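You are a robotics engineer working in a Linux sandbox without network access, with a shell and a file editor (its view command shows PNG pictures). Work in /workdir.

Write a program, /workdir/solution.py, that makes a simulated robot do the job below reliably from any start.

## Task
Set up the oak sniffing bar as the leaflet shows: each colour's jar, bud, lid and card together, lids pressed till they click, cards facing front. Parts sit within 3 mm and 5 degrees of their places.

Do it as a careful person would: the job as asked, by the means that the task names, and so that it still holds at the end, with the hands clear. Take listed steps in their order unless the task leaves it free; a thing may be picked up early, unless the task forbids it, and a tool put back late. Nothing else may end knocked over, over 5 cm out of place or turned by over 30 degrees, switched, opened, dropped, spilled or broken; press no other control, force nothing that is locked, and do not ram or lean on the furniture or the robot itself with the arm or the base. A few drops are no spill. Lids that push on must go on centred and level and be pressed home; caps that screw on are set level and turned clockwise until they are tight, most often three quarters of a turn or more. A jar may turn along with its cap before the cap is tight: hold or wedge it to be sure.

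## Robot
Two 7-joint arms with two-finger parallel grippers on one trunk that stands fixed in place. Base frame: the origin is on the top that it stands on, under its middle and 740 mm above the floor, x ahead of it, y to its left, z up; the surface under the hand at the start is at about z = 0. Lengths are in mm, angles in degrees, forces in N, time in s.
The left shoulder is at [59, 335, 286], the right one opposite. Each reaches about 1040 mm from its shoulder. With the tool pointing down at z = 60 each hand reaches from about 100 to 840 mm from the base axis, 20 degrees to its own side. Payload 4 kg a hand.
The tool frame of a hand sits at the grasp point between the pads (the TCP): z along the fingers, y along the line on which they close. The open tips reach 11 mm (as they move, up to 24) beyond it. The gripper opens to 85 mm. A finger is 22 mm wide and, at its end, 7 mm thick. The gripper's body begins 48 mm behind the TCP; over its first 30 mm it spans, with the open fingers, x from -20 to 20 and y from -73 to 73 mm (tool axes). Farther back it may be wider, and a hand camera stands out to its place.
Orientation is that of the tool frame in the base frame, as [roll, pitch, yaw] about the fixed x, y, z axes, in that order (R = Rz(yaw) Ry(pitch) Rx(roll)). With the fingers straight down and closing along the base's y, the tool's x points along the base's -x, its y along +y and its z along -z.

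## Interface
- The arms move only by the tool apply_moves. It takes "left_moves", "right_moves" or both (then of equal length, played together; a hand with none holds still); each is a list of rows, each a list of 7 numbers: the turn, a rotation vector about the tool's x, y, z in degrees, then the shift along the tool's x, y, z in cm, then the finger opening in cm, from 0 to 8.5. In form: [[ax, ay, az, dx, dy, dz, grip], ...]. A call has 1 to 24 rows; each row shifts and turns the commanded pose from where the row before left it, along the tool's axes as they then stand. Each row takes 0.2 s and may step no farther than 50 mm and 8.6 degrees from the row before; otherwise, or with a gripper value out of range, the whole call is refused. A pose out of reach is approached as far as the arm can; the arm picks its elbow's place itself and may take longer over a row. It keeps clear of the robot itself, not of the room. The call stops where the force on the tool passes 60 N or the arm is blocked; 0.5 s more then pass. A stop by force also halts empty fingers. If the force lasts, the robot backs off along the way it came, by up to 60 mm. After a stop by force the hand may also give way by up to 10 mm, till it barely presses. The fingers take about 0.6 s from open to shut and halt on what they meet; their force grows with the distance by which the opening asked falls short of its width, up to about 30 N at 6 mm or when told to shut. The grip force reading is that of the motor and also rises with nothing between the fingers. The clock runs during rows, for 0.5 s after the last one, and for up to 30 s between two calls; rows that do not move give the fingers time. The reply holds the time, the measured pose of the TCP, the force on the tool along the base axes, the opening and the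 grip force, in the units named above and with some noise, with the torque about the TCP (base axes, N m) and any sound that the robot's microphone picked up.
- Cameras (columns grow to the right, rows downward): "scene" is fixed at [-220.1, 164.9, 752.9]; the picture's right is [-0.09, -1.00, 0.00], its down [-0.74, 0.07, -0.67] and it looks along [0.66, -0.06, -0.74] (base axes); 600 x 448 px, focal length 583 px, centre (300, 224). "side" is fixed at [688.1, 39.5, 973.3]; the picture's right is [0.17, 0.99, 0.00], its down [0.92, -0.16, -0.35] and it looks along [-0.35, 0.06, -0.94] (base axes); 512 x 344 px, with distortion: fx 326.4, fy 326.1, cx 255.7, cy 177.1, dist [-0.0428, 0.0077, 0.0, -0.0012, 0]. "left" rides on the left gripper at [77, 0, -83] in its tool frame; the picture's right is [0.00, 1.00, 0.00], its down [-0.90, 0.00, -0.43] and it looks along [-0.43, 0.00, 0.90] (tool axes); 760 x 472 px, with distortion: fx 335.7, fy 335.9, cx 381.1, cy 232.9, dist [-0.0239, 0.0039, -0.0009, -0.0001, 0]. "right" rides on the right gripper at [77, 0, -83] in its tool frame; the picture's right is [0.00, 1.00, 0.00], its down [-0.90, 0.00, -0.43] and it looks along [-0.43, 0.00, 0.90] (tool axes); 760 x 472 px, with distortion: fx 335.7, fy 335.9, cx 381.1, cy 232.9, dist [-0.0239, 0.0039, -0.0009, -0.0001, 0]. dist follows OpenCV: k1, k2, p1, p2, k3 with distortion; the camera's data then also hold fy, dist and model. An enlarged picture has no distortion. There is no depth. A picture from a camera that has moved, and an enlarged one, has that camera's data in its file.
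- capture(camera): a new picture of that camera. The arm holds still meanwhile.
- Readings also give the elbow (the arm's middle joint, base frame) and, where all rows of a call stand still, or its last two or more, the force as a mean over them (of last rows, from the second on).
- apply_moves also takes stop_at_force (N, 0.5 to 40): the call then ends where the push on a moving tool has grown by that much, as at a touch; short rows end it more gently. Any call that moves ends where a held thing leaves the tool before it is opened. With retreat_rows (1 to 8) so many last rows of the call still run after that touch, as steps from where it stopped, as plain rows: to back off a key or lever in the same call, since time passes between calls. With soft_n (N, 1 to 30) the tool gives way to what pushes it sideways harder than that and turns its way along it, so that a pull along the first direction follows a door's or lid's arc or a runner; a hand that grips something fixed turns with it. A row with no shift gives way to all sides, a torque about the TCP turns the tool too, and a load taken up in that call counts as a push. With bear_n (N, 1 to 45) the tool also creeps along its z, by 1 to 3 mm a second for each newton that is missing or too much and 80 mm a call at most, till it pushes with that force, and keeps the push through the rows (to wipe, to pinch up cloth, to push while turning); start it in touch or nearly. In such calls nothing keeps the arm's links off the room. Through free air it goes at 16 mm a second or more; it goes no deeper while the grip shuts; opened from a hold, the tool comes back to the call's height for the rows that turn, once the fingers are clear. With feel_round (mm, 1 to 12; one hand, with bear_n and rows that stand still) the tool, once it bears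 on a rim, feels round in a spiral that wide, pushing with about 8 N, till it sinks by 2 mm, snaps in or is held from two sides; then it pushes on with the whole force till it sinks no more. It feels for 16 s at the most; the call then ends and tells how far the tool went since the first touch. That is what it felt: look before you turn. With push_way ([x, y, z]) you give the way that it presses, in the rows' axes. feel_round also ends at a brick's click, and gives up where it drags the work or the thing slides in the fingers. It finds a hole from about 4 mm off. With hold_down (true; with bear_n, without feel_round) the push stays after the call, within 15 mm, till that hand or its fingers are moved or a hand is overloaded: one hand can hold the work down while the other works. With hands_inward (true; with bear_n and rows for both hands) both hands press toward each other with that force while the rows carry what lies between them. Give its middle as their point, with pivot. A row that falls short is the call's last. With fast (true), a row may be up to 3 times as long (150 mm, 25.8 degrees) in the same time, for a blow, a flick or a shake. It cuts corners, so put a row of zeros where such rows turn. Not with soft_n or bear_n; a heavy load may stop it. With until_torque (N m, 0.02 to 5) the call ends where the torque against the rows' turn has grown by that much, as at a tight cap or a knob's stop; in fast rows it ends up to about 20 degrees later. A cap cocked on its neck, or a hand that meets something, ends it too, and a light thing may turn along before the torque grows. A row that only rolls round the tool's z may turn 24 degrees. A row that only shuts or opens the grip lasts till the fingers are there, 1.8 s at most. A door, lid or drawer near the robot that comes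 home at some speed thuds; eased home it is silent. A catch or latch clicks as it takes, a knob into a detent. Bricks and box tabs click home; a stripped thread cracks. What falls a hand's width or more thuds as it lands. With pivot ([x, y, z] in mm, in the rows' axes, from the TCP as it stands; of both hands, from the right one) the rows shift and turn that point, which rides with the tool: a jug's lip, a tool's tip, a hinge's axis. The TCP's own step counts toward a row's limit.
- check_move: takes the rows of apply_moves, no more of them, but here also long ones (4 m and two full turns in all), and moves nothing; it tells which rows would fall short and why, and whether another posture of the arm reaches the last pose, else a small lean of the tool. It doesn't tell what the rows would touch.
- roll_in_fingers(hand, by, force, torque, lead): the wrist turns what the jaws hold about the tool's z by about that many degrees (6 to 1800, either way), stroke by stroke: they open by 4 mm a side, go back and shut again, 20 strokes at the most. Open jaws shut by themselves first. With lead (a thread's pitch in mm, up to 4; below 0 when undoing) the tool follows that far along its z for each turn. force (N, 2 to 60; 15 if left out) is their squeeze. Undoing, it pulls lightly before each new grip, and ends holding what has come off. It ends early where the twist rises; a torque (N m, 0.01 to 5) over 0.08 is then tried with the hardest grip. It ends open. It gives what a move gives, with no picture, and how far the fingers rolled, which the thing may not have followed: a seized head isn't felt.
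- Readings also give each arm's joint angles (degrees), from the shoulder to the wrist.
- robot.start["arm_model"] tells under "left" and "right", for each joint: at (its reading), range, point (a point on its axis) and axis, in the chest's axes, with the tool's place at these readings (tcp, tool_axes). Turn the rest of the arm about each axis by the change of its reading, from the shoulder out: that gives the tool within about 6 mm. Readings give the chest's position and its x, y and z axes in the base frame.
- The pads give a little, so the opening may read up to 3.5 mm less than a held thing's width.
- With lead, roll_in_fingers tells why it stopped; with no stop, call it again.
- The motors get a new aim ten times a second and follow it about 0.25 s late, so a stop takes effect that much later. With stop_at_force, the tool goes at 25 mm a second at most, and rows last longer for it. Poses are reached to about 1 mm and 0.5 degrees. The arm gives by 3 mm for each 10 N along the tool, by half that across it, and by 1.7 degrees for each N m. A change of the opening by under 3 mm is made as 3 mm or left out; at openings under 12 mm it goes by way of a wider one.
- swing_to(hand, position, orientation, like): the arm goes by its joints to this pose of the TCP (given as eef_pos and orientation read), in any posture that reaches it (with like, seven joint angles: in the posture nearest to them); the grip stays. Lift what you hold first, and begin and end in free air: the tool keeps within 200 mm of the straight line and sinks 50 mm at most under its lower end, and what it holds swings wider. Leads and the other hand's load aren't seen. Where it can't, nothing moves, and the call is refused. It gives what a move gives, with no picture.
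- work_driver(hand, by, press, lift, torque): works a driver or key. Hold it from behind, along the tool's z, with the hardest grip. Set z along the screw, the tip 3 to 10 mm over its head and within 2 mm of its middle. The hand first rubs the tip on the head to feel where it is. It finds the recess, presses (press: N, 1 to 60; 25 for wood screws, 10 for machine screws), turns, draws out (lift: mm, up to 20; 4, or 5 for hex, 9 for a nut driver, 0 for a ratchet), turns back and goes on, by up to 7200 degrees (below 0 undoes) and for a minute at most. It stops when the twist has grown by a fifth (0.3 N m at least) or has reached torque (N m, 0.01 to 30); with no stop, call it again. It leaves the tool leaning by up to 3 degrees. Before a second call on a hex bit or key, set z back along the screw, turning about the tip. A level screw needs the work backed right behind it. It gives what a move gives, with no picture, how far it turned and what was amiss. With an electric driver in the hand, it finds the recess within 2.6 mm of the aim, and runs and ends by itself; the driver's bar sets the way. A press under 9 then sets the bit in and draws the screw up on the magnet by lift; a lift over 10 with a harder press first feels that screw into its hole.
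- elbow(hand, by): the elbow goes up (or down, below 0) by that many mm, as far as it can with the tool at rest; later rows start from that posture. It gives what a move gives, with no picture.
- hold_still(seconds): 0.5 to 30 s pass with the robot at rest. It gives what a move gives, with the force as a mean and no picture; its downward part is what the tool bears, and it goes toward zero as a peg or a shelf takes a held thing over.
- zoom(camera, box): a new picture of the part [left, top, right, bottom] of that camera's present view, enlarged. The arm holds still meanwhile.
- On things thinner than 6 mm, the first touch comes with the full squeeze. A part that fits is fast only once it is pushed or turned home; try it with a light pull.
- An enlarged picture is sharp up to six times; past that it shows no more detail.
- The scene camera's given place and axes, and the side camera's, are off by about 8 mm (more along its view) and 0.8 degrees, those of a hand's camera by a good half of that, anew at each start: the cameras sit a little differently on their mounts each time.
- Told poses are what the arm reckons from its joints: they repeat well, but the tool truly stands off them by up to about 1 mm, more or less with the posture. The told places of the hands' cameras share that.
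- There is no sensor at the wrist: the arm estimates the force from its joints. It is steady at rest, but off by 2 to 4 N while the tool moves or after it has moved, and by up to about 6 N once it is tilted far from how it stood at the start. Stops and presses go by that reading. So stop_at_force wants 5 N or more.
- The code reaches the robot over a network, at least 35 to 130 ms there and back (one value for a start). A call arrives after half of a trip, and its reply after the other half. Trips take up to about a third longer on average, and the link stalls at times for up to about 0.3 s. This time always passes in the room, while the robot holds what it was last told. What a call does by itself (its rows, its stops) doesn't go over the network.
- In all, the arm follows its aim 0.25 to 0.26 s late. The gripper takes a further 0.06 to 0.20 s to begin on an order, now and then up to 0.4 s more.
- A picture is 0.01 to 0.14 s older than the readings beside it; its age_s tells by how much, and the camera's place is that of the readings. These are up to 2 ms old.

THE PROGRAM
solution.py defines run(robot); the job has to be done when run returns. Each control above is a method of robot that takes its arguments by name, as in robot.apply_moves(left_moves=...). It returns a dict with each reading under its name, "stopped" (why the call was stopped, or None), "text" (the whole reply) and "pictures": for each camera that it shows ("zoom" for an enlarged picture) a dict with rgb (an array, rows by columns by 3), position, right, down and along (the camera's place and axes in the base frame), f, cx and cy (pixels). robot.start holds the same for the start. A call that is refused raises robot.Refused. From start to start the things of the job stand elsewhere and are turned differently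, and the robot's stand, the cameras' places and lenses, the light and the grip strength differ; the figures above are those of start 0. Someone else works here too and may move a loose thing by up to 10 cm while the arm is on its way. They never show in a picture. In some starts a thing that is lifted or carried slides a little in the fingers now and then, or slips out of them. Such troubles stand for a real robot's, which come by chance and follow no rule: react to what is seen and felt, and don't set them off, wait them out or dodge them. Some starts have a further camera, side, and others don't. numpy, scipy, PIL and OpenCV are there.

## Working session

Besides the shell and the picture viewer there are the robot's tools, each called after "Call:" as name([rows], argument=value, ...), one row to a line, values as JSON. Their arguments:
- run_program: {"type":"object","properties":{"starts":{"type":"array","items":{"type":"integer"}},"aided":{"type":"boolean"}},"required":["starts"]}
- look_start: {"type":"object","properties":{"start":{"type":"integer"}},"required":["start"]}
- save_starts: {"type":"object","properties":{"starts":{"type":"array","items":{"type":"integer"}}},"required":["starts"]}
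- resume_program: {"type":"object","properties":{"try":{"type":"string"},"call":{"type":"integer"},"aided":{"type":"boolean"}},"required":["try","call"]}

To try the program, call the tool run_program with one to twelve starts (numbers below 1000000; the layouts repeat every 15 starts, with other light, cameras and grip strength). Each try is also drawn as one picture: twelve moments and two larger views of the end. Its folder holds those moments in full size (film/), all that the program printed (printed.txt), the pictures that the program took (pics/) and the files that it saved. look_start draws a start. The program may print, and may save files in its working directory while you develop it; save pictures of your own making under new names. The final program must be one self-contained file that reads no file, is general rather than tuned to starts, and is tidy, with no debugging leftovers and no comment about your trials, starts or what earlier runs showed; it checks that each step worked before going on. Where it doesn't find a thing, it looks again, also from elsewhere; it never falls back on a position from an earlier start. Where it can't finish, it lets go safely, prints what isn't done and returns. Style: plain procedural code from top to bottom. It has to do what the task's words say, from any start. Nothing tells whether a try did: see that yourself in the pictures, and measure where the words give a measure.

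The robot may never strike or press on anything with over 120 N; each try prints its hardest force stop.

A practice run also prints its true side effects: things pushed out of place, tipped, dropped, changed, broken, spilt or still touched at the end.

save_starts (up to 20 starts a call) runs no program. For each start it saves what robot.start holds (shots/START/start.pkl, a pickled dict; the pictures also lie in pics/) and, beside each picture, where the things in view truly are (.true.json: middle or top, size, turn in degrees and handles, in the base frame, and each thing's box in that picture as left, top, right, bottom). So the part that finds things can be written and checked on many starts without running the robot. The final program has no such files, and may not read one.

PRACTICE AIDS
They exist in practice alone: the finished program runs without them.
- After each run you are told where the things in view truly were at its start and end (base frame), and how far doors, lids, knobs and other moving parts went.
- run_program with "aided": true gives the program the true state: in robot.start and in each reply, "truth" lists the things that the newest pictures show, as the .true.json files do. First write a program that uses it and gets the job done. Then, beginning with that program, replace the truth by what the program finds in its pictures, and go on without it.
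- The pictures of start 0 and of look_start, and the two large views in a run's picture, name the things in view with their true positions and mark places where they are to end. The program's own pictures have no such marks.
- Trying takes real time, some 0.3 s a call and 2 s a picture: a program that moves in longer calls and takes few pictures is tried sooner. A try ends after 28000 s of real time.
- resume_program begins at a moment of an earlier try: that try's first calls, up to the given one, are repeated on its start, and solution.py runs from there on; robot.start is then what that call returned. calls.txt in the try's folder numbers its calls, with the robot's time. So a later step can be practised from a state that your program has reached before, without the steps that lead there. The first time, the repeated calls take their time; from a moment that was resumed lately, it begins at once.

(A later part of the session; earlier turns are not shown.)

```bash
cd /workdir; cat dev/p3d*.py
```

```text
# ---------------------------------------------------------------- looking

def look(hand):
    return view_of(command("capture", camera=hand)["pictures"][hand], hand)


def look_closer(view, place):
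    """An enlarged view of the part of a view round a place."""
    u, v = np.clip(project(view, place[:3]), 90, np.array(view.soft.shape[1::-1]) - 90).astype(int).tolist()
    return view_of(command("zoom", camera=view.hand, box=[u - 90, v - 90, u + 90, v + 90])["pictures"]["zoom"], view.hand)


def look_down(place, height, yaws=range(0, 360, 30)):
    """A list with a view from above the place; it is empty if no hand gets there."""
    try:
        return [look(approach([pose(*place[:2], height, yaw) for yaw in yaws], 85, 0, [])[0])]
    except Trouble:
        return []


def look_round(lookouts):
    """Yields views of the table from those lookouts that the hands can reach."""
    for hand in usable_hands():
        for x, y, z, yaw in lookouts:
            if travel(hand, pose(x, SIDE[hand] * y, z, SIDE[hand] * yaw)):
                yield look(hand)


def sightings(views, kind, colour, z, ruled_out=()):
    """The poses at which the views show a thing, first the one on which they agree best."""
    enough = SEARCH[kind][2]
    found = [locate(view, kind, colour, z, ruled_out=ruled_out) for view in views]
    found = [(score, place) for score, place in found if score > 0.8 * enough]
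    votes = [(score + sum(s * s for s, p in found if np.linalg.norm((p - place)[:2]) < 30), place)
             for score, place in found if score > enough]
    return [place for _, place in sorted(votes, key=lambda vote: -vote[0])]


def find(views, kind, colour, z=0):
    """Finds a thing in the views, and adds views from other lookouts for as long as it is not seen."""
    more = look_round(MORE_LOOKOUTS + LOOKOUTS)
    while not (seen := sightings(views, kind, colour, z)):
        if (view := next(more, None)) is None:
            raise Trouble(f"no view shows the {kind}")
        views.append(view)
    S.places[kind, colour] = seen[0]


def look_at_front(place):
    return look_down(compose(place, pose(0, -70)), 230, place[3] + np.array([90, 70, 110, 50, 130]))


def round_the_holder(views):
    """Yields views from all sides of one thing after another that looks like the card holder, and from other lookouts."""
    visited = []
    for lookouts in ([], MORE_LOOKOUTS, [], [], LOOKOUTS, []):
        for place in sightings(views, "holder", None, 0, visited)[:1]:
            visited.append(place)
            for turn in (0, 180, 90, 270):
                yield from look_at_front(place + pose(0, 0, 0, turn))
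        yield from look_round(lookouts)


def find_cards(views):
    """Finds the cards in their holder by their printed fronts; one that is seen tells from where to look at all."""
    colours = [colour for colour in COLOURS if ("card", colour) not in S.done]
    for thing in [("holder", None)] + [("card", colour) for colour in colours]:
        S.places.pop(thing, None)
    more = round_the_holder(views)
    while not (seen := [place for c in colours for place in sightings(views, "card", c, CARD_IN_HOLDER)]):
        if (view := next(more, None)) is None:
            raise Trouble("no view shows the cards")
        views.append(view)
    views += look_at_front(seen[0])
    for colour in colours:
        with suppress(Trouble):
            find(views, "card", colour, CARD_IN_HOLDER)
    middle = np.mean([S.places["card", c][:2] for c in colours if ("card", c) in S.places], axis=0)
    S.places["holder", None] = pose(*middle, 0, seen[0][3])


def calibrate(hand):
    """Finds how the hand's camera sits on its mount, from views of the bar with the hand turned and shifted."""
    bar, views = S.places["bar", None], []
    for x, z, turns in ((0, 320, (-90, 90)), (-85, 170, (120, 0, -120)), (85, 170, (-120, 0, 120))):
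        for turn in turns:
            above = to_world(bar, (x, -25, z))
            if travel(hand, pose(*above, 180 + polar(hand, above)[1] + turn)):
                views.append(look(hand))
    if len(views) < 3:
        raise Trouble(f"the {hand} hand cannot look at the bar")
    bar = max((locate(view, "bar", None, 0) for view in views[:2]), key=lambda found: found[0])[1]
    for some in (views[:2], views):
        bar, agreeing = fit(some, "bar", None, bar, (10, 10, 0, 3, 0, 0), (20, 14, 10, 6, 4), (5, 5, 8, 0.5, 0.5, 0.5))
    if agreeing < 100 * len(views):
        raise Trouble(f"the {hand} camera's views of the bar do not agree")
    S.places["bar", None] = bar


def survey():
    for hand in SIDE:
        lift(hand, 430 - hand_pose(hand)[2], 40)
    for hand in SIDE:
        unwind(hand)
    views = list(look_round(LOOKOUTS))
    find(views, "bar", None)
    find(views, "leaflet", None)
    for hand in usable_hands():
        calibrate(hand)
    find(views, "leaflet", None)
    find_cards(views)
    for kind, z in (("lid", 0), ("jar", 0), ("bud", TRAY_FLOOR)):
        for colour in COLOURS:
            find(views, kind, colour, z)


def measure(view, kind, colour, place, reach):
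    """The exact pose of a part that stands within so many mm of the place, or None."""
    shifts = np.arange(-reach, reach + 0.1, 0.75)
    if kind == "bud":
        score, place = locate(view, kind, colour, place[2], place, reach)
        if score < 0.75:
            return None
        return fit([view], kind, colour, place, (3, 3, 0, 10, 0, 0), (9, 9))[0]
    if kind == "card":
        place = align(view, kind, colour, place, lattice([0], shifts, [0]))
        place, agreeing = fit([view], kind, colour, place, (3, 5, 0, 3, 0, 3), (14, 8, 4, 3, 2))
    else:
        place = align(view, kind, colour, place, lattice(shifts, shifts, [0]))
        place, agreeing = fit([view], kind, colour, place, (3, 3, 0.3, 0, 0, 0))
    return place if agreeing >= AGREEING[kind] else None


def spot(view, kind, colour):
    """Measures a loose part at its last place, or where the view shows it now."""
    last = S.places[kind, colour]
    if kind == "flat":
        return refine([view], kind, colour, last, (2, 2, 0, 1, 0, 0))[1]
    place = measure(view, kind, colour, last, 14)
    if place is None and kind != "card":
        score, place = locate(view, kind, colour, last[2], last, 130)
        place = measure(view, kind, colour, place, 40) if score > 0.5 else None
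    if place is None:
        raise Trouble("it is not where it was")
    if kind in ROUND:
        place[2:4] = last[2:4]
    elif kind == "card":
        place[:2] = to_world(place, (0, 0, 10))[:2]
    else:
        place[3] = last[3] + wrap(2 * (place[3] - last[3])) / 2
    return pose(*place[:4])


def refit_bar(view):
    """Measures the bar in a close view, which also takes up the arm's own error in this posture."""
    place, agreeing = fit([view], "bar", None, S.places["bar", None] * (1, 1, 0, 1, 0, 0), (2, 2, 0.5, 0.7, 0.2, 0.2),
                          (12, 8, 5, 3, 2))
    if agreeing < AGREEING["bar"]:
        find([], "bar", None)
        raise Trouble("the bar has moved")
    S.places["bar", None] = place


def refit_load(view, colour):
    """Measures how the held part sits in the fingers, starting from how it was taken."""
    kind, now = S.load[view.hand][0], hand_pose(view.hand)
    place = compose(now, S.first_grasp)
    if kind == "card":
        place, agreeing = fit([view], kind, colour, place, (2, 0.5, 1.5, 0.5, 0.5, 0.5), (16, 8, 4, 3, 2))
    else:
        place = compose(place, pose(0, 0, 0, now[3] - place[3]))
        place = align(view, kind, colour, place, lattice(np.arange(-6, 6.1, 0.5), (-1, 0, 1), np.arange(-9, 4, 0.5)))
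        place, agreeing = fit([view], kind, colour, place, (3, 1, 3, 0, 0.5, 0))
    if agreeing >= AGREEING[kind]:
        S.load[view.hand] = kind, compose(inverse(now), place)


def roughness(view, colour, height, fine, coarse):
    """Points at a height above a jar's floor, in the frame of the bud's seat, and how rough the view is there."""
    grid = np.arange(-24, 24.1, 0.4)
    points = lattice(grid, grid, [height]).reshape(len(grid), len(grid), 3)
    patch = np.log(sample(view.soft, project(view, to_world(seat("bud", colour), points))).sum(2) + 0.05)
    return points, np.abs(cv2.GaussianBlur(patch, (0, 0), fine) - cv2.GaussianBlur(patch, (0, 0), coarse))


def oval(points, half_x, half_y):
    """Below 1 for points within a level oval."""
    return np.hypot(points[..., 0] / half_x, points[..., 1] / half_y)


def holds_bud(view, colour):
    """Tells a bud in its jar from the jar's smooth floor by its rough surface."""
    points, rough = roughness(view, colour, 14, 1.5, 5)
    return np.median(rough[oval(points, 13, 8) < 1]) > 0.018


def bud_in_jar(view, colour):
    """The pose of the oval that best covers what is rough on a jar's floor, in the frame of the bud's seat."""
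    points, rough = roughness(view, colour, 15, 0.5, 1.5)
    rough = cv2.morphologyEx(rough, cv2.MORPH_CLOSE, cv2.getStructuringElement(cv2.MORPH_ELLIPSE, (7, 7)))
    floor = oval(points, 18.7, 18.7) < 1
    level = np.sqrt(np.prod(np.percentile(rough[floor], (30, 75))))
    votes, found = (np.minimum(rough / level, 2) - 1) * floor, []
    for yaw in range(-90, 90):
        outline = band(oval(to_local(pose(0, 0, 0, yaw), points), 16.7, 10.5), -1, 1, 0.13)
        sums = cv2.filter2D(votes, -1, outline, borderType=cv2.BORDER_CONSTANT)
        found.append((sums.max(), *points.reshape(-1, 3)[sums.argmax(), :2], 0, yaw))
    return pose(*max(found)[1:])


def top_offset(view, colour):
    """How far the white top edge of a card in its slot stands behind the slot's middle."""
    slot = seat("card", colour)
    along, across = np.arange(4, 33, 2) * np.sign(to_local(slot, camera(view)[:3])[0]), np.arange(-14, 12, 0.25)
    points = to_world(slot, lattice(along, across, [HEIGHT["card"]])).reshape(len(along), len(across), 3)
    white = np.percentile(sample(view.soft, project(view, points)).min(2), 10, axis=0)
    rise = white[6:] - white[:-6]
    return across[rise.argmax() + 3] + WIDTH["card"] / 2 if rise.max() > 0.25 else np.inf


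def find_fallen(colour):
    """Looks for a card that has fallen over and lies flat or leans on something; tells the tint it shows, or None."""
    faces, found = (colour, "bright"), []
    for face in faces:
        S.places.pop(("flat", face), None)
    views = look_down(hand_pose(S.active), 260) + list(look_round(LOOKOUTS))
    for face in faces:
        visited = []
        while len(visited) < 2 and (seen := sightings(views, "flat", face, BAR_TOP, visited)):
            visited.append(seen[0])
            if close := [view for yaw in (0, 120, 240) for view in look_down(seen[0], 210, range(yaw, yaw + 90, 30))]:
                found.append((*refine(close, "flat", face, seen[0], (15, 15, 15, 15, 20, 12)), face))
    for score, place, face in sorted(found, key=lambda entry: -entry[0]):
        if score > 0.65 and axes(place)[2, 2] > 0.5:
            S.places["flat", face] = place
            return face
    return None


def find_again(kind, colour):
    """Looks for a part in its seat, round the place where the hand last was, all over the table, and on the bar."""
    if kind == "card":
        slot = seat(kind, colour)
        if any(locate(view, kind, colour, slot[2], slot, 15)[0] > SEARCH[kind][2] for view in look_at_front(slot)):
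            return S.done.add((kind, colour))
        return find_cards(list(look_round(LOOKOUTS)))
    views = look_down(hand_pose(S.active), 260)
    for view in look_down(seat(kind, colour), 150):
        refit_bar(view)
        if kind == "bud" and holds_bud(view, colour):
            return S.done.add((kind, colour))
        if kind in ROUND and (place := measure(view, kind, colour, seat(kind, colour), 12)) is not None:
            S.places[kind, colour] = place
            return
    try:
        find(views, kind, colour)
    except Trouble:
        find(views, kind, colour, BAR_TOP)
```

```bash
cd /workdir; cat dev/p4*.py
```

```text
# ---------------------------------------------------------------- taking a part

def tips_below(opening, pitch):
    """How far the lowest corner of the fingertips lies below the TCP."""
    return finger_reach(opening) * np.cos(np.radians(pitch)) + 11 * abs(np.sin(np.radians(pitch)))


def grasps(kind, place):
    """Hand poses that hold a thing standing at this place."""
    turns = range(0, 360, 15) if kind in ROUND else (0, 180)
    height, along = TIP_HEIGHT[kind], (0, -20, 20) if kind == "flat" else (0,)
    tips = [pose(x, 0, max(height, min(height, 2.5) + 11 * abs(np.sin(np.radians(pitch)))), turn, pitch)
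            for x in along for pitch in (0, 10, 20, 30, -10) for turn in turns]
    return [compose(compose(place, tip), pose(0, 0, finger_reach(WIDTH[kind]))) for tip in tips]


def holds(hand, kind):
    """Whether the fingers bear on a part; a bud is held too lightly for that to be felt on the way."""
    return kind == "bud" or abs(reading(hand, "finger_gap") - WIDTH[kind]) < 3 and reading(hand, "finger_force") > 0.3


def check_hold(hand):
    if not holds(hand, S.load[hand][0]):
        raise Trouble("it has slipped out of the fingers")


def reach_for(kind, colour):
    """Brings an open hand right over a part, and follows it if it was moved; tells the hand and its pose for the grip."""
    part = kind, colour
    ignore = [(kind, other) for other in COLOURS] if kind == "card" else [part]
    for _ in range(5):
        place = S.places[part]
        if kind != "flat" and abs(place[2] - BAR_TOP) < 5:
            ignore = [part, ("bar", None), ("holder", None)]
        hands = [hand for hand in usable_hands() if kind == "flat" or polar(hand, seat(*part))[0] > 255]
        hand, goal = approach(grasps(kind, place), OPEN[kind], 90, ignore, hands)
        grasp = compose(inverse(goal), place)
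        for _ in range(2):
            S.places[part] = spot(look(hand), kind, colour)
            if np.linalg.norm((S.places[part] - place)[:3]) > 12 or abs(wrap(S.places[part][3] - place[3])) > 20:
                break
            goal = compose(S.places[part], inverse(grasp))
            settle(hand, raised(goal, HEIGHT[kind] - TIP_HEIGHT[kind] + 16))
        else:
            return hand, goal
    raise Trouble("it does not stay in its place")


def feel_ground(hand, goal):
    """Lowers the open fingers on both sides of a bud until they touch; tells the height of what it lies on."""
    lower(hand, goal[2] - 14, 6, 3)
    ground = hand_pose(hand)[2] - tips_below(S.opening[hand], goal[4])
    return ground + TRAY_FLOOR - TRAY_RIM if abs(ground - TRAY_RIM) < 2 else ground


def keeps_hold(hand):
    """Raises a pinched bud a little and waits; tells whether the fingers still bear on it."""
    shift(hand, raised(hand_pose(hand), 5), 3)
    command("hold_still", seconds=3)
    return reading(hand, "finger_force") > 0.45


def pinch(hand, ground):
    """Lines a bud up without squeezing it, and grips it a little tighter each time until it holds; tells the hand's pose.

    Once a bud has slipped out of the grip on its shoulders, buds are taken by their sides.
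    """
    goal, (height, widest, narrowest) = hand_pose(hand), S.bud_grip
    shift(hand, raised(goal, 4.5), 4)
    set_opening(hand, 28, 24.8, 27.2, 24, 27.2, 23.2, 26.4, 22.4, 26)
    lean = abs(goal[4]) / (12 if S.bud_grip == BY_SHOULDERS else 6)
    goal[2] = ground + height - lean + tips_below(widest, goal[4])
    settle(hand, goal, across=1, up=0.3)
    for opening in np.arange(widest, narrowest, -0.125):
        set_opening(hand, opening + 3.2, opening)
        if reading(hand, "finger_force") > 1.15 or opening < narrowest + 0.13:
            grip = hand_pose(hand)
            if keeps_hold(hand):
                return grip
            if S.bud_grip == BY_SHOULDERS:
                break
            shift(hand, goal, 2)
            set_opening(hand, 26)
            settle(hand, goal, across=1, up=0.3)
    S.bud_grip = BY_SIDES
    raise Trouble("it slips out of the fingers")


def fetch(kind, colour):
    """Picks a part up; tells with which hand."""
    hand, goal = reach_for(kind, colour)
    place = S.places[kind, colour]
    if kind == "bud":
        ground = feel_ground(hand, goal)
        if ground > place[2] + 7:
            S.awkward.append((hand, goal))
            raise Trouble("the fingers met something")
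        if abs(ground - place[2]) > 2:
            place[2] = ground
            lift(hand, 30)
            hand, goal = reach_for(kind, colour)
            place, ground = S.places[kind, colour], feel_ground(hand, goal)
        place[2] = ground
        S.origin = pinch(hand, ground)
    else:
        if lower(hand, goal[2], 8) > 3:
            S.awkward.append((hand, goal))
            raise Trouble("the fingers met something")
        set_opening(hand, 0)
        if not holds(hand, kind):
            raise Trouble("the grip missed")
        S.origin = hand_pose(hand)
    S.first_grasp = compose(inverse(S.origin), place)
    if kind in ("bud", "flat"):
        S.first_grasp[[1, 3]] = 0, 180 * round(S.first_grasp[3] / 180)
    S.load[hand] = kind, S.first_grasp
    del S.places[kind, colour]
    S.lifted.add((kind, colour))
    lift(hand, 40)
    check_hold(hand)
    return hand


def hand_over(giver, colour, face):
    """Passes a card that is held by its edges to the other hand, which takes it by its top; tells that hand."""
    taker = "left" if giver == "right" else "right"
    meeting = pose(380, 0, 380, 90 * SIDE[taker], -45)
    printed_side = meeting if face == colour else compose(meeting, pose(0, 0, 3, 0, 0, 180))
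    for turn in (0, 180):
        offer = compose(compose(meeting, pose(0, 0, 0, turn)), inverse(S.load[giver][1]))
        approach([offer], WIDTH["flat"], 0, [], [giver])
        check_hold(giver)
        S.active = taker
        approach([compose(printed_side, pose(130, 0, 15, 0, 90))], 30, 0, [], [taker])
        view, spread = look(taker), (2, 5, 5, 1, 7, 2)
        score, place = refine([view], "flat", colour, printed_side, spread)
        upside_down = refine([view], "flat", colour, compose(printed_side, pose(0, 0, 0, 180)), spread)[0]
        if score > max(upside_down, 0.6):
            break
    else:
        raise Trouble("its heading is not seen")
    card = compose(place, pose(-HEIGHT["card"] / 2, 0, 1.5, -90, 0, -90))
    before = approach([compose(grip, pose(0, 0, 55)) for grip in grasps("card", card)[:2]], 30, 0, [], [taker])[1]
    grip = compose(before, pose(0, 0, -55))
    shift(taker, grip, 10, stop_at_force=8)
    set_opening(taker, 0)
    if not holds(taker, "card"):
        set_opening(taker, 30)
        shift(taker, before)
        raise Trouble("the other hand's grip missed")
    S.first_grasp = compose(inverse(grip), card)
    S.load[giver], S.load[taker] = None, ("card", S.first_grasp)
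    S.origin = compose(pose(*S.origin[:2]), inverse(S.first_grasp))
    set_opening(giver, 85)
    shift(giver, compose(hand_pose(giver), pose(0, 0, 70)))
    park(giver)
    return taker


# ---------------------------------------------------------------- setting a part in

def aim(hand, kind, colour, height):
    """Brings the held part to so much above its seat, by pictures that show both; tells the hand's pose at the seat."""
    for _ in range(5):
        check_hold(hand)
        view = look(hand)
        refit_bar(view)
        if kind != "bud":
            refit_load(view, colour)
        now, target = compose(hand_pose(hand), S.load[hand][1]), seat(kind, colour)
        if kind in ROUND:
            target[3] = now[3]
        elif kind == "bud":
            target[3] += 180 * round(wrap(now[3] - target[3]) / 180)
        goal = compose(target, inverse(S.load[hand][1]))
        error = raised(target, height) - now
        if np.hypot(*error[:2]) < 0.6 and abs(error[2]) < 3 and abs(wrap(error[3])) < 0.5:
            break
        settle(hand, raised(goal, height), S.load[hand][1][:3], 0.4)
    return goal


def carry(hand, kind, colour):
    turns = range(0, 360, 15) if kind in ROUND else (0, 180) if kind == "bud" else (0,)
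    options = [compose(seat(kind, colour) + pose(0, 0, 0, turn), inverse(S.load[hand][1])) for turn in turns]
    approach(options, WIDTH[kind], ENTRY[kind] + 45, [(other, colour) for other in SEATS], [hand])


def insert(hand, kind, colour):
    """Lowers the held part onto its seat, at last by feeling round for the way in; tells the hand's pose there."""
    for feel in (False, False, True, True, True):
        goal = aim(hand, kind, colour, ENTRY[kind] + 8)
        if lower(hand, goal[2] - 4, 8, 3) > 4 + ENTRY[kind] / 2 and feel:
            play(hand, [[0] * 7] * 2, bear_n=6, feel_round=3)
        check_hold(hand)
        if (left := hand_pose(hand)[2] - goal[2]) < ENTRY[kind] / 2:
            return raised(goal, left)
        lift(hand, 10)
    raise Trouble("it does not go in")


def insert_bud(hand, colour):
    """Lowers a bud to just above the jar's floor, or as far as the fingers fit in; tells the hand's pose there."""
    for _ in range(5):
        goal = raised(aim(hand, "bud", colour, ENTRY["bud"] + 8), 1.1)
        if S.bud_grip == BY_SIDES:
            goal[2] = JAR_RIM - 4.5 + tips_below(S.opening[hand], goal[4])
        if lower(hand, goal[2] + 2, 8, 3) < 4:
            return goal
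        lift(hand, 10)
    raise Trouble("it does not go in")


def let_go_of_bud(hand, grip):
    """The jar leaves the fingers little room to open, so they narrow again once they are off the bud."""
    settle(hand, grip, across=0.7, up=0.4)
    set_opening(hand, S.opening[hand] + 3.2)
    lift(hand, 3.5)
    set_opening(hand, S.opening[hand] - 3.2)


def let_go_of_card(hand, colour, grip, back):
    """Rests a card against the back of its slot with a slight lean, and eases the grip before it opens."""
    slot = seat("card", colour)
    leaning = compose(compose(slot, pose(0, back, 0, 0, 0, -1)), compose(inverse(slot), grip))
    shift(hand, raised(leaning, 3), 3)
    shift(hand, leaning, 1.5)
    set_opening(hand, 1.9)
    shift(hand, raised(leaning, -0.6), 1.5)
    set_opening(hand, 30)
    S.checked -= {("card", other) for other in COLOURS}


def put(hand, kind, colour):
    carry(hand, kind, colour)
    grip = insert_bud(hand, colour) if kind == "bud" else insert(hand, kind, colour)
    S.load[hand], S.places[kind, colour] = None, seat(kind, colour)
    if kind == "card":
        let_go_of_card(hand, colour, grip, 0.4)
    elif kind == "bud":
        let_go_of_bud(hand, grip)
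    else:
        set_opening(hand, OPEN[kind])
    lift(hand, 60)


def over_jar(colour, aside, height):
    """Upright poses of a shut hand, turned along the bar, with its fingertips so high above a jar's floor."""
    tips = pose(aside, 0, height + finger_reach(0))
    return [compose(seat("bud", colour) + pose(0, 0, 0, turn), tips) for turn in (0, 180)]


def slide_bud(colour, place, depth):
    """Bears lightly on a bud with the shut fingertips, and slides it from this place in its jar to the middle."""
    hand, goal = approach(over_jar(colour, 0, HEIGHT["bud"] - depth), 0, 45, [(other, colour) for other in SEATS])
    offset = pose(*axes(seat("bud", colour))[:2] @ place[:3])
    start = goal + offset / max(oval(place, *ROOM_IN_JAR), 1)
    settle(hand, raised(start, 20))
    if lower(hand, start[2] + 4, 6, 3) < 3:
        shift(hand, start, 0.7)
    else:
        start[2] = hand_pose(hand)[2]
    shift(hand, start - offset - pose(0, 0, 0, np.clip(place[3], -30, 30)), 1)
    lift(hand, 25, 5)


def centre_bud(colour):
    """Looks into a jar from above, and slides the bud, a little more firmly each time, until it lies in the middle."""
    for depth in np.arange(1.4, 3, 0.25):
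        view = look(approach(over_jar(colour, 55, 56), 0, 0, [])[0])
        refit_bar(view)
        place = bud_in_jar(look_closer(view, seat("bud", colour)), colour)
        if np.hypot(*place[:2]) < 1.7 and abs(place[3]) < 3.5:
            return S.checked.add(("bud", colour))
        slide_bud(colour, place, depth)
    raise Trouble("it does not stay in the middle of its jar")


def straighten(colour):
    """Looks at a card in its slot from the front, and stands it up anew for as long as it tips over."""
    hand, grip = approach(grasps("card", seat("card", colour)), 30, 45, [("card", colour)])
    grasp = compose(inverse(grip), seat("card", colour))
    for back in (0.8, 1.3, 0, 0.4) * 4:
        shift(hand, compose(compose(seat("card", colour), pose(0, -18, 40)), inverse(grasp)))
        view = look(hand)
        refit_bar(view)
        if abs(top_offset(view, colour)) < 4.6:
            return S.checked.add(("card", colour))
        grip = compose(seat("card", colour), inverse(grasp))
        settle(hand, raised(grip, 35))
        if lower(hand, grip[2], 8) > 3:
            raise Trouble("the fingers met something")
        set_opening(hand, 0)
        if not holds(hand, "card"):
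            S.done.remove(("card", colour))
            raise Trouble("it is not in its slot")
        let_go_of_card(hand, colour, raised(grip, hand_pose(hand)[2] - grip[2]), back)
        lift(hand, 40)
    raise Trouble("it does not stay upright")


def sits(view, kind, colour):
    """Tells whether a jar or a lid is in the middle of its seat."""
    place = measure(view, kind, colour, seat(kind, colour), 12)
    if place is None:
        raise Trouble("it is not seen in its seat")
    S.places[kind, colour] = place
    return np.hypot(*to_local(seat(kind, colour), place[:3])[:2]) < 2.3


def press(colour):
    """Presses a lid down with both fingertips, harder each time, until it clicks."""
    options = [seat("lid", colour) + pose(0, 0, 16 + finger_reach(38), turn) for turn in range(0, 360, 15)]
    hand, goal = approach(options, 38, 30, [(other, colour) for other in SEATS])
    refit_bar(look(hand))
    goal[:2] = seat("lid", colour)[:2]
    settle(hand, raised(goal, 8))
    if 1 < lower(hand, goal[2] - 3, 6, 2) < 6.5:
        for force in (15, 25, 35, 45):
            if S.clicks == 0:
                play(hand, [[0, 0, 0, 0, 0, 0, 3.8]] * 5, bear_n=force)
    lift(hand, 50)
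    if S.clicks == 0:
        raise Trouble("it does not click")


# ---------------------------------------------------------------- the job

def set_up(kind, colour):
    """Brings a part from where it is into its seat, and checks it there."""
    if (kind, colour) in S.places:
        hand = fetch(kind, colour)
    elif kind == "card" and (kind, colour) in S.lifted and (face := find_fallen(colour)):
        hand = hand_over(fetch("flat", face), colour, face)
    else:
        return find_again(kind, colour)
    S.clicks = 0
    put(hand, kind, colour)
    view = look(hand)
    refit_bar(view)
    if kind == "bud" and not holds_bud(view, colour):
        raise Trouble("it is not seen in its jar")
    if kind in ROUND and not sits(view, kind, colour):
        return
    if kind == "lid":
        press(colour)
    del S.places[kind, colour]
    S.done.add((kind, colour))
    if kind == "card":
        straighten(colour)


def free_hand():
    """Sets down what the hand still holds, if it can where it was taken from, opens the fingers and rises."""
    hand = next((hand for hand in SIDE if S.load[hand]), S.active)
    use(hand)
    if S.load[hand] and holds(hand, S.load[hand][0]):
        kind = S.load[hand][0]
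        with suppress(Trouble):
            approach([S.origin], WIDTH[kind], 40, [("holder", None), *[("card", colour) for colour in COLOURS]], [hand])
            settle(hand, raised(S.origin, 25))
        lower(hand, S.origin[2] + 2 * (kind == "bud"), 6, 3)
    if S.opening[hand] < OPEN["card"] or S.load[hand]:
        set_opening(hand, min(reading(hand, "finger_gap") + 18, 85))
    S.load[hand] = None
    lift(hand, 60)


def attempt(step, *arguments):
    """Takes a step; after a trouble it frees the hand. Tells whether the step went through."""
    try:
        step(*arguments)
        return True
    except Trouble as trouble:
        note(step.__name__, *arguments, trouble)
        S.trouble = str(trouble)
    try:
        free_hand()
    except Trouble as trouble:
        note("free", trouble)
    return False


def due(kind, colour):
    """Whether a part is still to be set up and what it rests in or covers is there."""
    needs = {"bud": "jar", "lid": "bud"}
    return (kind, colour) not in S.done and (kind not in needs or (needs[kind], colour) in S.done)


def run(robot):
    S.robot, S.readings, S.active, S.clicks, S.trouble = robot, robot.start, "right", 0, None
    S.opening, S.load, S.mount = dict.fromkeys(SIDE, 85), dict.fromkeys(SIDE), dict.fromkeys(SIDE, pose())
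    S.places, S.lifted, S.done, S.checked, S.awkward, S.bud_grip = {}, set(), set(), set(), [], BY_SHOULDERS
    finish = {"bud": centre_bud, "card": straighten}
    if attempt(survey) or attempt(survey):
        for kind in SEATS:
            for colour in np.repeat(COLOURS, 8).tolist() * 2:
                if due(kind, colour) and not attempt(set_up, kind, colour):
                    S.places.pop((kind, colour), None)
            for colour in COLOURS * {"bud": 2, "card": 5}.get(kind, 0):
                if (kind, colour) in S.done - S.checked:
                    attempt(finish[kind], colour)
    attempt(park, S.active)
    for kind in SEATS:
        for colour in COLOURS:
            if (kind, colour) not in S.done:
                print(f"Not done: the {colour} {kind} is not set in (last trouble: {S.trouble})")
            elif kind in finish and (kind, colour) not in S.checked:
                print(f"Not done: the {colour} {kind} is set in, but not seen to sit true (last trouble: {S.trouble})")
```

```bash
cd /workdir; cat dev/hook.py dev/spy.py dev/mk.sh dev/b10.sh dev/x10.py dev/x11.py dev/mkres.py; ls runs | tail -20
```

```text
import pickle, time, inspect
np.set_printoptions(suppress=True,precision=2,linewidth=200)
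LOG=[]; CALLS=[]; TRUE={}; COUNT={}
_command=command
def command(name,**a):
    r=_command(name,**a); COUNT[name]=COUNT.get(name,0)+1; COUNT['n']=COUNT.get('n',0)+1
    for t in r.get('truth') or []: TRUE[t['name']]=t
    if name in('capture','zoom'):
        p=dict(r['pictures'][a['camera'] if name=='capture' else 'zoom']); h=a['camera']
        p.update(cam=h,tag=getattr(S,'tag',''),zoom=name=='zoom',truth=dict(TRUE),n=COUNT['n'],mount=getattr(S,'mount',{}).get(h),places=dict(S.places),done=set(S.done))
        if h in SIDE: p.update(hand=hand_pose(h),gap=reading(h,'finger_gap'),load=S.load[h])
        p['jpg']=cv2.imencode('.jpg',p.pop('rgb'),[cv2.IMWRITE_JPEG_QUALITY,97,cv2.IMWRITE_JPEG_SAMPLING_FACTOR,cv2.IMWRITE_JPEG_SAMPLING_FACTOR_444])[1]
        LOG.append(p)
    h=getattr(S,'active','right'); R=S.readings
    CALLS.append('%d %s %s %s gap %.1f/%.1f ask %.1f F%s q%s %s %s %s'%(COUNT['n'],'<'.join(f.function for f in inspect.stack(0)[2:6]),h[0],hand_pose(h).round(1),reading(h,'finger_gap'),reading(h,'finger_force'),S.opening[h],reading(h,'ft_force'),[int(q) for q in reading(h,'joint angles')],(r.get('stopped') or '')[:60],r.get('heard') or '',r['text'][:150].replace('\n',' ') if name=='check_move' else ''))
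    if name=='check_move': S.why=r['text']
    elif r.get('stopped') and ('stop_at_force' not in a or 'left the' in r['stopped']) and (any(S.load.values()) or 'left the' not in r['stopped']): print('  !! stopped',COUNT['n'],r['stopped'][:70])
    if r.get('heard') not in(None,'snap'): print('  heard',COUNT['n'],r['heard'])
    return r
NAMES={'jar':'%s sniffing jar','bud':'%s bud','lid':'%s lens lid','card':'%s name card','bar':'oak jar bar','holder':'card holder','leaflet':'leaflet'}
def true_pose(kind,colour=None,T=None):
    n=NAMES[kind]; t=(T or TRUE).get(n%colour if colour else n)
    return None if t is None else pose(*t['centre'][:2],t['foot_top_z'][0],t['yaw'])
def save_log(): pickle.dump(LOG,open('log.pkl','wb')); open('trace.txt','w').write('\n'.join(CALLS))


import inspect
OUT=[]
def say(*a): OUT.append(' '.join(str(x) for x in a))
def note(*a): print('TROUBLE',COUNT['n'],*a); say('TROUBLE',COUNT['n'],*a)
def tr(k,c): return TRUE.get(NAMES[k]%c if c else NAMES[k])
def off(k,c):
    t=tr(k,c)
    if not t or true_pose('bar') is None: return None
    s=compose(true_pose('bar'),pose(station(c),*SEATS[k])); d=to_local(s,t['centre'])-[0,0,HEIGHT[k]/2]
    return d,wrap(2*(t['yaw']-s[3]))/2,t['tilt']
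def fmt(o): return '?' if o is None else '%.0f,%.0f,%.0f y%d t%d'%(*o[0],o[1],o[2])
LAST={}
def watch():
    for n,t in TRUE.items():
        o=LAST.get(n)
        if o and (np.linalg.norm(np.subtract(o['centre'],t['centre']))>3.5 or abs(wrap(o['yaw']-t['yaw']))>6) and n!=getattr(S,'cur','') and ('name card' not in n or np.linalg.norm(np.subtract(o['centre'],t['centre']))>11):
            print('  MOVED',COUNT['n'],n,'by %.0f'%np.linalg.norm(np.subtract(o['centre'],t['centre'])),'z%d t%d'%(t['centre'][2],t['tilt']))
        LAST[n]=t
_look=look
def look(hand):
    S.tag=inspect.stack()[1].function; v=_look(hand); watch(); return v
_survey=survey
def survey():
    _survey()
    for (k,c),p in S.places.items():
        t=true_pose(k,c)
        if t is not None and (np.linalg.norm((p-t)[:2])>9 or k in('bar','card') and abs(wrap(p[3]-t[3]))>5): say('  survey',k,c,(p-t)[:4].round(0))
    say('survey pictures',COUNT['capture'])
_unwind=unwind
def unwind(hand):
    if inspect.stack()[1].function!='survey': print('  unwind',COUNT['n'],inspect.stack()[2].function,hand)
    _unwind(hand)
_kh=keeps_hold
def keeps_hold(hand):
    f=reading(hand,'finger_force'); r=_kh(hand); S.info='a%.1f f%.1f p%d f%.1f'%(S.opening[hand],f,hand_pose(hand)[4],reading(hand,'finger_force')); say('grip',COUNT['n'],S.info); return r
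_fetch=fetch
def fetch(k,c):
    S.info=''; S.cur=''; h=_fetch(k,c); S.cur=NAMES[k]%c if k in NAMES else ''; say('fetched',k,c,h,COUNT['n']); return h
_lower=lower
def lower(hand,z,force,step=4):
    r=_lower(hand,z,force,step)
    if inspect.stack()[1].function.startswith('insert'):
        say('entry',COUNT['n'],S.load[hand][0],round(r,1))
        if S.load[hand][0]=='bud': S.info+=' f%.1f'%reading(hand,'finger_force')
        if r>=(4 if S.load[hand][0]=='bud' else 4+ENTRY[S.load[hand][0]]/2): print('  blocked',COUNT['n'],S.load[hand][0],round(r,1))
    return r
_sits=sits
def sits(v,k,c):
    r=None
    try:
        r=_sits(v,k,c); return r
    finally:
        o=off(k,c)
        if not r or o and abs(o[0]).max()>2.3: print(k,c[0],fmt(o),COUNT['n'],'' if r else 'REDO')
_holds_bud=holds_bud
def holds_bud(v,c):
    r=_holds_bud(v,c); o=off('bud',c); far=o and np.abs(o[0]).max()>25
    if r or not far or inspect.stack()[1].function=='set_up': (say if r else print)('bud',c[0],fmt(o),S.info,'' if r else 'NOT SEEN')
    return r
_bij=bud_in_jar
def bud_in_jar(v,c):
    r=_bij(v,c); LOG[-2]['tag']='top '+c; o=off('bud',c)
    S.line=getattr(S,'line','')+' [%.0f,%.0f y%d|%s]'%(r[0],r[1],r[3],'%.0f,%.0f y%d'%(o[0][0],o[0][1],o[1]) if o else '?'); return r
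_cb=centre_bud
def centre_bud(c):
    S.line=''; S.cur=NAMES['bud']%c
    try: _cb(c)
    finally: print('C',c[0],S.line,'t%d'%tr('bud',c)['tilt'] if tr('bud',c) else '')
_su=top_offset
CARDS=[]
def top_offset(v,c):
    r=_su(v,c); o=off('card',c)
    say('card',c,COUNT['n'],'%.1f'%r,fmt(o))
    CARDS.append(c[0]+'%.0f '%r if abs(r)<4.6 else c[0])
    if o and abs(r)<4.6 and o[2]>2: print('  CARD?',OUT[-1])
    return r
_run=run
def run(robot):
    for t in robot.start.get('truth',[]): TRUE[t['name']]=t
    try: _run(robot)
    finally:
        save_log(); open('said.txt','w').write('\n'.join(OUT)); print(''.join(CARDS)); print(COUNT['n'],S.readings['clock'])
cd /workdir; cat dev/p[1-4]*.py dev/hook.py dev/spy.py > solution.py; python -c "import solution"
cd /workdir; sh dev/mk.sh; python3 dev/mkres.py $1 $2 >> solution.py; cat dev/x10.py >> solution.py
echo "KINDS=['$3']; DROPS={('$3',c):f for c,f in zip(COLOURS,($4)) if f}" >> solution.py; python3 -c "import solution"
_follow=follow
def follow(hand,way):
    part=getattr(S,'part',None)
    if S.load[hand] and S.load[hand][0]!='flat' and part in DROPS and inspect.stack()[2].function=='carry':
        f=DROPS.pop(part)
        if isinstance(f,tuple):
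            way=route(hand,pose(*f[:2],f[2],hand_pose(hand)[3],0,f[3])); way+=way[-1:]*3; f=1-3.5/len(rows_along(hand,way,40,8))
        rows=rows_along(hand,way,40,8); n=max(int(len(rows)*f),2); S.opening[hand]=min(S.opening[hand]+WIDTH[part[0]]+12,85)
        rows=rows[:n+3]
        for r in rows[n:]: r[6]=S.opening[hand]/10
        play(hand,rows); command('hold_still',seconds=2); command('capture',camera='scene'); command('capture',camera=hand)
        t=tr(*part); print('DROP',part[1],COUNT['n'],t['centre'],t['yaw'],t['tilt'],t['foot_top_z'],'bar',to_local(true_pose('bar'),t['centre']).round())
        S.load[hand]=None
        raise Trouble('dropped')
    _follow(hand,way)
_set_up=set_up
def set_up(k,c): S.part=k,c; _set_up(k,c)
_rf=refine
def refine(views,k,c,place,spread):
    r=_rf(views,k,c,place,spread); t=tr(*S.part); who=inspect.stack()[1].function
    (say if who=='spot' else print)('  refine',who[:4],COUNT['n'],c,len(views),'%.2f'%r[0],to_local(r[1],t['centre']).round(),r[1][4:].round(),'t',t['tilt']); return r
_rl=refit_load
def refit_load(v,c):
    _rl(v,c); k,g=S.load[v.hand]; t=tr(k,c); say('  load',COUNT['n'],to_local(compose(hand_pose(v.hand),g),t['centre']).round(1),compose(inverse(S.first_grasp),g).round(1))
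def _run(robot):
    restore(robot); S.trouble=None; S.bud_grip=BY_SHOULDERS
    for k in list(SEATS)[:list(SEATS).index(KINDS[0])]:
        for c in COLOURS: S.done.add((k,c)); S.checked.add((k,c)); S.places.pop((k,c),None)
    for h in SIDE:
        if not S.mount[h].any(): use(h); calibrate(h)
    finish = {"bud": centre_bud, "card": straighten}
    for kind in KINDS:
        for colour in np.repeat(COLOURS, 3).tolist():
            if due(kind, colour) and not attempt(set_up, kind, colour):
                S.places.pop((kind, colour), None)
        print([(c,(kind,c) in S.done,fmt(off(kind,c))) for c in COLOURS])
def _run(robot):
    restore(robot); h='left'; S.active=h; S.opening[h]=0; S.load[h]='card',pose(0,0,-112,180)
    def q(): return hand_pose(h).round(),[int(x) for x in reading(h,'joint angles')]
    def swing(tag,**k):
        a=dict(hand=h,position=[400,330,430],orientation=[180,0,0],like=[0,10,0,70,0,100,0]); a.update(k)
        try: command('swing_to',**a); print(tag,'ok',*q()); return True
        except Trouble as t: print(tag,'refused'); return False
    lift(h,10); print(*q())
    if swing('a') or swing('again'): return
    r=command('elbow',hand=h,by=300); print('elbow',*q(),r['text'][:100])
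    if swing('after elbow'): return
    w=route(h,pose(400,330,430,180)); print(bool(w))
    if w: follow(h,w); print(*q())
    if swing('after route') or swing('high',position=[400,330,560]): return
import sys,pickle,numpy as np
run,call=sys.argv[1],int(sys.argv[2]); O=[p for p in pickle.load(open(f'/workdir/runs/{run}/log.pkl','rb')) if p['n']<=call]
M={h:[p['mount'] for p in O if p['cam']==h][-1].tolist() for h in('left','right')}; p=O[-1]
ask=[l for l in open(f'/workdir/runs/{run}/trace.txt') if l.startswith(f'{call} ')][0].split('ask ')[1].split()[0]
print(f'''
def restore(robot):
    S.robot,S.readings,S.clicks,S.bud_grip,S.awkward=robot,robot.start,0,BY_SIDES,[]
    S.load=dict.fromkeys(SIDE); S.checked=set(); S.lifted=set(); S.mount={{h:np.array(m) for h,m in {M}.items()}}
    S.places={{k:np.array(v) for k,v in { {k:v.round(2).tolist() for k,v in p['places'].items()} }.items()}}
    S.done={p['done']}
    S.active={p['cam']!r}; S.opening={{k:round(reading(k,'finger_gap')) for k in SIDE}}; S.opening[S.active]={ask}
'''.replace('np.str_',''))
072_start27
072_start45
072_start46
072_start47
073_start23
074_start15
075_start18
075_start24
075_start27
075_start49
075_start50
075_start51
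075_start53
075_start55
076_start51
077_start51
078_start51
079_start51
080_start51
081_start51
```

```bash
cd /workdir; cat runs/081_start51/printed.txt | cut -c1-250 | head -20; echo; cat runs/080_start51/printed.txt | cut -c1-220 | head -60; grep -h "refused" runs/07[0-9]*/printed.txt runs/08*/printed.txt | cut -c1-330 | sort | uniq -c | head
```

```text
[379.  35. 429. 179.  -2.  43.] [123, -24, 83, 96, -12, 61, -32]
a refused
again refused
elbow [379.  34. 430. 179.  -2.  43.] [130, -6, 112, 96, -37, 72, -8] clock: 894.4
left_eef_pos: [379.2, 34.3, 429.6]
left_orientation: [136.9, 1.9, -0.7]
left_ft_force: 
after elbow refused
True
[ 400.  330.  430. -180.    0.    0.] [121, -4, 119, 81, 4, 96, -2]
after route refused
high refused

4 898.1

DROP green 47 [220.0, 111.0, 2.0] -56.0 90 [0.0, 3.0] bar [-214.   20.    2.]
TROUBLE 47 set_up card green dropped
  refine find 80 green 3 1.07 [1. 1. 3.] [ 2. -1.] t 90
  refine find 91 bright 3 0.61 [ 395. -203.  -84.] [ -1. -24.] t 90
  MOVED 106 green name card by 427 z382 t43
  refine hand 106 green 1 1.02 [ 2. -1.  2.] [-47.   3.] t 43
  refine hand 106 green 1 0.85 [-28.   4.  -6.] [57.  1.] t 43
  unwind 122 carry left
TROUBLE 123 set_up card green swing_to was refused: it found no way there; nothing moved
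  MOVED 133 green name card by 448 z2 t90
  refine find 160 green 3 1.05 [-1.  1.  4.] [ 2. -1.] t 90
  refine find 170 bright 3 0.61 [ 440. -226.  -97.] [ -1. -24.] t 90
  MOVED 190 green name card by 451 z385 t43
  refine hand 190 green 1 1.02 [ 5. -1.  3.] [-47.  -0.] t 43
  refine hand 190 green 1 0.82 [-40.   0.  -2.] [54. -2.] t 43
  unwind 206 carry left
TROUBLE 207 set_up card green swing_to was refused: it found no way there; nothing moved
  MOVED 219 green name card by 362 z23 t104
DROP orange 234 [139.0, 20.0, 2.0] -55.0 90 [0.0, 3.0] bar [-196. -100.    2.]
TROUBLE 234 set_up card orange dropped
  refine find 268 orange 3 0.41 [  93. -218.   50.] [-22.  46.] t 90
  refine find 278 bright 3 1.00 [-1.  0.  6.] [0. 1.] t 90
  refine find 290 bright 3 0.63 [ 397. -105.   35.] [-3. 38.] t 90
  MOVED 306 orange name card by 451 z384 t45
  refine hand 306 orange 1 0.99 [9. 1. 6.] [-46. 178.] t 45
  refine hand 306 orange 1 0.85 [-34.  -0.   3.] [  42. -179.] t 45
  MOVED 319 orange name card by 251 z136 t0
  MOVED 321 orange name card by 45 z91 t1
  blocked 341 card 17.7
  blocked 356 card 18.5
  blocked 365 card 18.3
  blocked 371 card 18.2
  blocked 387 card 17.2
TROUBLE 389 set_up card orange it does not go in
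  MOVED 403 orange name card by 243 z58 t0
  refine find 430 bright 3 0.63 [ 407. -100.   65.] [-4. 28.] t 0
[('green', False, '67,37,-50 y39 t104'), ('orange', False, '-203,-130,-14 y50 t0'), ('purple', False, '200,-38,-10 y-8 t1')]

827 1997.0
      1 TROUBLE 123 set_up card green swing_to was refused: it found no way there; nothing moved
      1 TROUBLE 207 set_up card green swing_to was refused: it found no way there; nothing moved
      1 TROUBLE 452 set_up lid orange swing_to was refused: it found no way there; nothing moved
      1 a refused
      1 after elbow refused
      1 after route refused
      1 again refused
      1 high refused
```

```bash
cd /workdir; awk '$3=="l"' runs/080_start51/trace.txt | grep -v check_move | sed -E 's/gap.*q\[/q[/' | cut -c1-170 | awk 'NR<60' | awk 'NR%2==1'; echo; awk '$1>=100 && $1<=124' runs/080_start51/trace.txt | sed -E 's/gap.*q\[/q[/' | cut -c1-260
```

```text
4 travel<calibrate<_run<run l [ 227.6  588.2  452.3 -122.6   -0.1   -0.1] q[53, -29, 65, 81, 28, 109, -39]   every row is in reach
6 follow<follow<travel<calibrate l [322.9 -82.1 319.1  32.5   0.   -0. ] q[84, 28, 47, 73, -20, 86, 107]   
8 travel<calibrate<_run<run l [322.9 -82.1 319.1  32.5   0.   -0. ] q[84, 28, 47, 73, -20, 86, 107]   every row is in reach
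10 follow<follow<travel<calibrate l [ 324.5  -83.1  321.9 -147.3   -0.2    0. ] q[96, 46, 91, 73, -48, 102, -51]   
12 travel<calibrate<_run<run l [ 324.5  -83.1  321.9 -147.3   -0.2    0. ] q[96, 46, 91, 73, -48, 102, -51]   every row is in reach
14 look<calibrate<_run<run l [ 270.4  -16.7  170.8 -119.2    0.2    0. ] q[95, 28, 53, 107, -27, 57, -91]   
16 follow<follow<travel<calibrate l [268.9 -18.7 170.6 121.1   0.2  -0.1] q[74, 22, 21, 106, -10, 52, 10]   
18 travel<calibrate<_run<run l [268.9 -18.7 170.6 121.1   0.2  -0.1] q[74, 22, 21, 106, -10, 52, 10]   every row is in reach
20 look<calibrate<_run<run l [270.3 -17.1 170.8   1.3   0.2  -0. ] q[52, 22, -7, 105, 3, 51, 116]   
22 follow<follow<travel<calibrate l [ 378.4 -148.3  170.6    3.4    0.1   -0.1] q[53, 42, -5, 69, 3, 68, 117]   
24 travel<calibrate<_run<run l [ 378.4 -148.3  170.6    3.4    0.1   -0.1] q[53, 42, -5, 69, 3, 68, 117]   every row is in reach
26 look<calibrate<_run<run l [ 377.8 -147.9  170.5  123.7    0.    -0.3] q[68, 43, 24, 70, -17, 69, 11]   
28 follow<follow<travel<calibrate l [ 379.1 -147.9  170.4 -116.2   -0.2    0. ] q[80, 49, 52, 71, -38, 76, -94]   
30 park<use<approach<reach_for l [ 379.1 -147.9  170.4 -116.2   -0.2    0. ] q[80, 49, 52, 71, -38, 76, -94]   every row is in reach
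32 follow<follow<park<use l [ 228.8  587.7  451.5 -122.7    0.2    0. ] q[57, -33, 62, 81, 31, 112, -44]   
66 follow<follow<travel<look_round l [259.3 169.4 430.5 169.8   0.    0.1] q[70, -9, 25, 91, 3, 96, -34]   
68 travel<look_round<find_fallen<set_up l [259.3 169.4 430.5 169.8   0.    0.1] q[70, -9, 25, 91, 3, 96, -34]   every row is in reach
70 follow<follow<travel<look_round l [448.9 171.  430.2   0.2   0.2  -0.1] q[47, 16, 37, 67, -10, 99, 167]   
72 approach<look_down<find_fallen<set_up l [448.9 171.  430.2   0.2   0.2  -0.1] q[47, 16, 37, 67, -10, 99, 167]   every row is in reach
74 look<look_down<find_fallen<set_up l [225.9 115.3 209.8  59.8   0.   -0.1] q[73, 1, 22, 124, 0, 53, 69]   
76 follow<follow<approach<look_down l [225.1 114.2 209.4 119.9  -0.1   0.1] q[73, 2, 22, 124, -1, 53, 9]   
78 approach<look_down<find_fallen<set_up l [225.1 114.2 209.4 119.9  -0.1   0.1] q[73, 2, 22, 124, -1, 53, 9]   every row is in reach
80 look<look_down<find_fallen<set_up l [ 225.8  113.9  209.5 -119.9    0.2    0.2] q[73, 2, 21, 124, 0, 53, -111]   
82 follow<follow<park<use l [ 228.6  589.9  450.6 -122.7    0.1   -0.2] q[54, -29, 65, 81, 28, 109, -38]   
104 follow<follow<approach<hand_over l [344.4 200.1 475.5 124.5  34.5   0.2] q[92, -38, 36, 100, 22, 75, 1]   
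106 look<hand_over<set_up<set_up l [380.3  81.3 483.2  89.8  45.    0. ] q[128, -46, 57, 91, 20, 71, 27]   
108 follow<follow<approach<hand_over l [380.1  72.1 462.  175.9   0.   41.6] q[119, -26, 79, 90, -9, 71, -30]   
110 shift<hand_over<set_up<set_up l [379.   34.3 419.6 179.4  -2.   43.1] q[124, -25, 83, 98, -11, 59, -31]   
112 set_opening<hand_over<set_up<set_up l [379.1  34.4 419.6 179.4  -2.   43.1] q[124, -25, 83, 98, -11, 59, -31]   
114 park<hand_over<set_up<set_up l [379.1  34.4 419.7 179.4  -2.   43.1] q[124, -25, 83, 98, -11, 59, -31]   every row is in reach

100 shift<lift<fetch<fetch r [ 204.1   99.7   53.7 -145.4   -2.1    1.3] q[-78, -51, -125, 100, -48, 58, 7]   
101 approach<hand_over<set_up<set_up r [ 204.1   99.7   53.7 -145.4   -2.1    1.3] q[-78, -51, -125, 100, -48, 58, 7]   every row is in reach
102 follow<follow<approach<hand_over r [378.8 -26.2 378.2 -89.8  45.1   0.2] q[-113, -10, -115, 104, -56, 77, 104]   
103 approach<hand_over<set_up<set_up l [ 228.7  589.8  450.5 -122.7    0.1   -0.2] q[53, -29, 65, 81, 28, 109, -38]   every row is in reach
104 follow<follow<approach<hand_over l [344.4 200.1 475.5 124.5  34.5   0.2] q[92, -38, 36, 100, 22, 75, 1]   
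105 follow<follow<approach<hand_over l [380.3  81.3 483.2  89.8  45.    0. ] q[128, -46, 57, 91, 20, 71, 27]   
106 look<hand_over<set_up<set_up l [380.3  81.3 483.2  89.8  45.    0. ] q[128, -46, 57, 91, 20, 71, 27]   
107 approach<hand_over<set_up<set_up l [380.3  81.3 483.2  89.8  45.    0. ] q[128, -46, 57, 91, 20, 71, 27]   every row is in reach
108 follow<follow<approach<hand_over l [380.1  72.1 462.  175.9   0.   41.6] q[119, -26, 79, 90, -9, 71, -30]   
109 follow<follow<approach<hand_over l [380.1  72.1 461.  179.7  -1.6  42.9] q[116, -25, 77, 92, -11, 68, -32]   
110 shift<hand_over<set_up<set_up l [379.   34.3 419.6 179.4  -2.   43.1] q[124, -25, 83, 98, -11, 59, -31]   
111 set_opening<hand_over<set_up<set_up l [379.   34.3 419.8 179.4  -1.9  43.3] q[124, -25, 83, 98, -12, 59, -31]   
112 set_opening<hand_over<set_up<set_up l [379.1  34.4 419.6 179.4  -2.   43.1] q[124, -25, 83, 98, -11, 59, -31]   
113 shift<hand_over<set_up<set_up l [379.1  34.4 419.7 179.4  -2.   43.1] q[124, -25, 83, 98, -11, 59, -31]   
114 park<hand_over<set_up<set_up l [379.1  34.4 419.7 179.4  -2.   43.1] q[124, -25, 83, 98, -11, 59, -31]   every row is in reach
115 follow<follow<park<hand_over l [379.   34.4 419.6 179.4  -2.   43.1] q[124, -25, 83, 98, -11, 59, -31]   
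116 follow<follow<park<hand_over l [379.1  34.4 419.7 179.4  -2.   43.1] q[124, -25, 83, 98, -11, 59, -31]   
117 approach<carry<put<set_up l [379.1  34.4 419.7 179.4  -2.   43.1] q[124, -25, 83, 98, -11, 59, -31]   left hand would fall short: row 7, 8, 9 (row 7: joint 1 at its end (1 is at the shoulder); short by 4.0 mm and 2.0 degrees; another posture of the arm
118 approach<carry<put<set_up l [379.1  34.4 419.7 179.4  -2.   43.1] q[124, -25, 83, 98, -11, 59, -31]   left hand would fall short: row 7, 8, 9 (row 7: joint 1 at its end (1 is at the shoulder); short by 5.0 mm and 2.0 degrees; another posture of the arm
119 approach<carry<put<set_up l [379.1  34.4 419.7 179.4  -2.   43.1] q[124, -25, 83, 98, -11, 59, -31]   left hand would fall short: row 7, 8, 9 (row 7: joint 1 at its end (1 is at the shoulder); short by 10.0 mm and 3.0 degrees; another posture of the ar
120 approach<carry<put<set_up l [379.1  34.4 419.7 179.4  -2.   43.1] q[124, -25, 83, 98, -11, 59, -31]   left hand would fall short: row 7, 8, 9 (row 7: joint 1 at its end (1 is at the shoulder); short by 11.0 mm and 3.0 degrees; another posture of the ar
121 approach<carry<put<set_up l [379.1  34.4 419.7 179.4  -2.   43.1] q[124, -25, 83, 98, -11, 59, -31]   left hand would fall short: row 8, 9 (row 8: joint 1 at its end (1 is at the shoulder); short by 41.0 mm and 0.0 degrees; another posture of the arm r
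122 approach<carry<put<set_up l [379.1  34.4 419.7 179.4  -2.   43.1] q[124, -25, 83, 98, -11, 59, -31]   left hand would fall short: row 8, 9 (row 8: joint 1 at its end (1 is at the shoulder); short by 41.0 mm and 0.0 degrees; another posture of the arm r
123 shift<lift<unwind<unwind l [379.   34.8 429.9 179.4  -2.   43.1] q[123, -24, 83, 96, -12, 61, -32]   
124 approach<free_hand<attempt<_run l [379.   34.8 429.9 179.4  -2.   43.1] q[123, -24, 83, 96, -12, 61, -32]   every row is in reach
```

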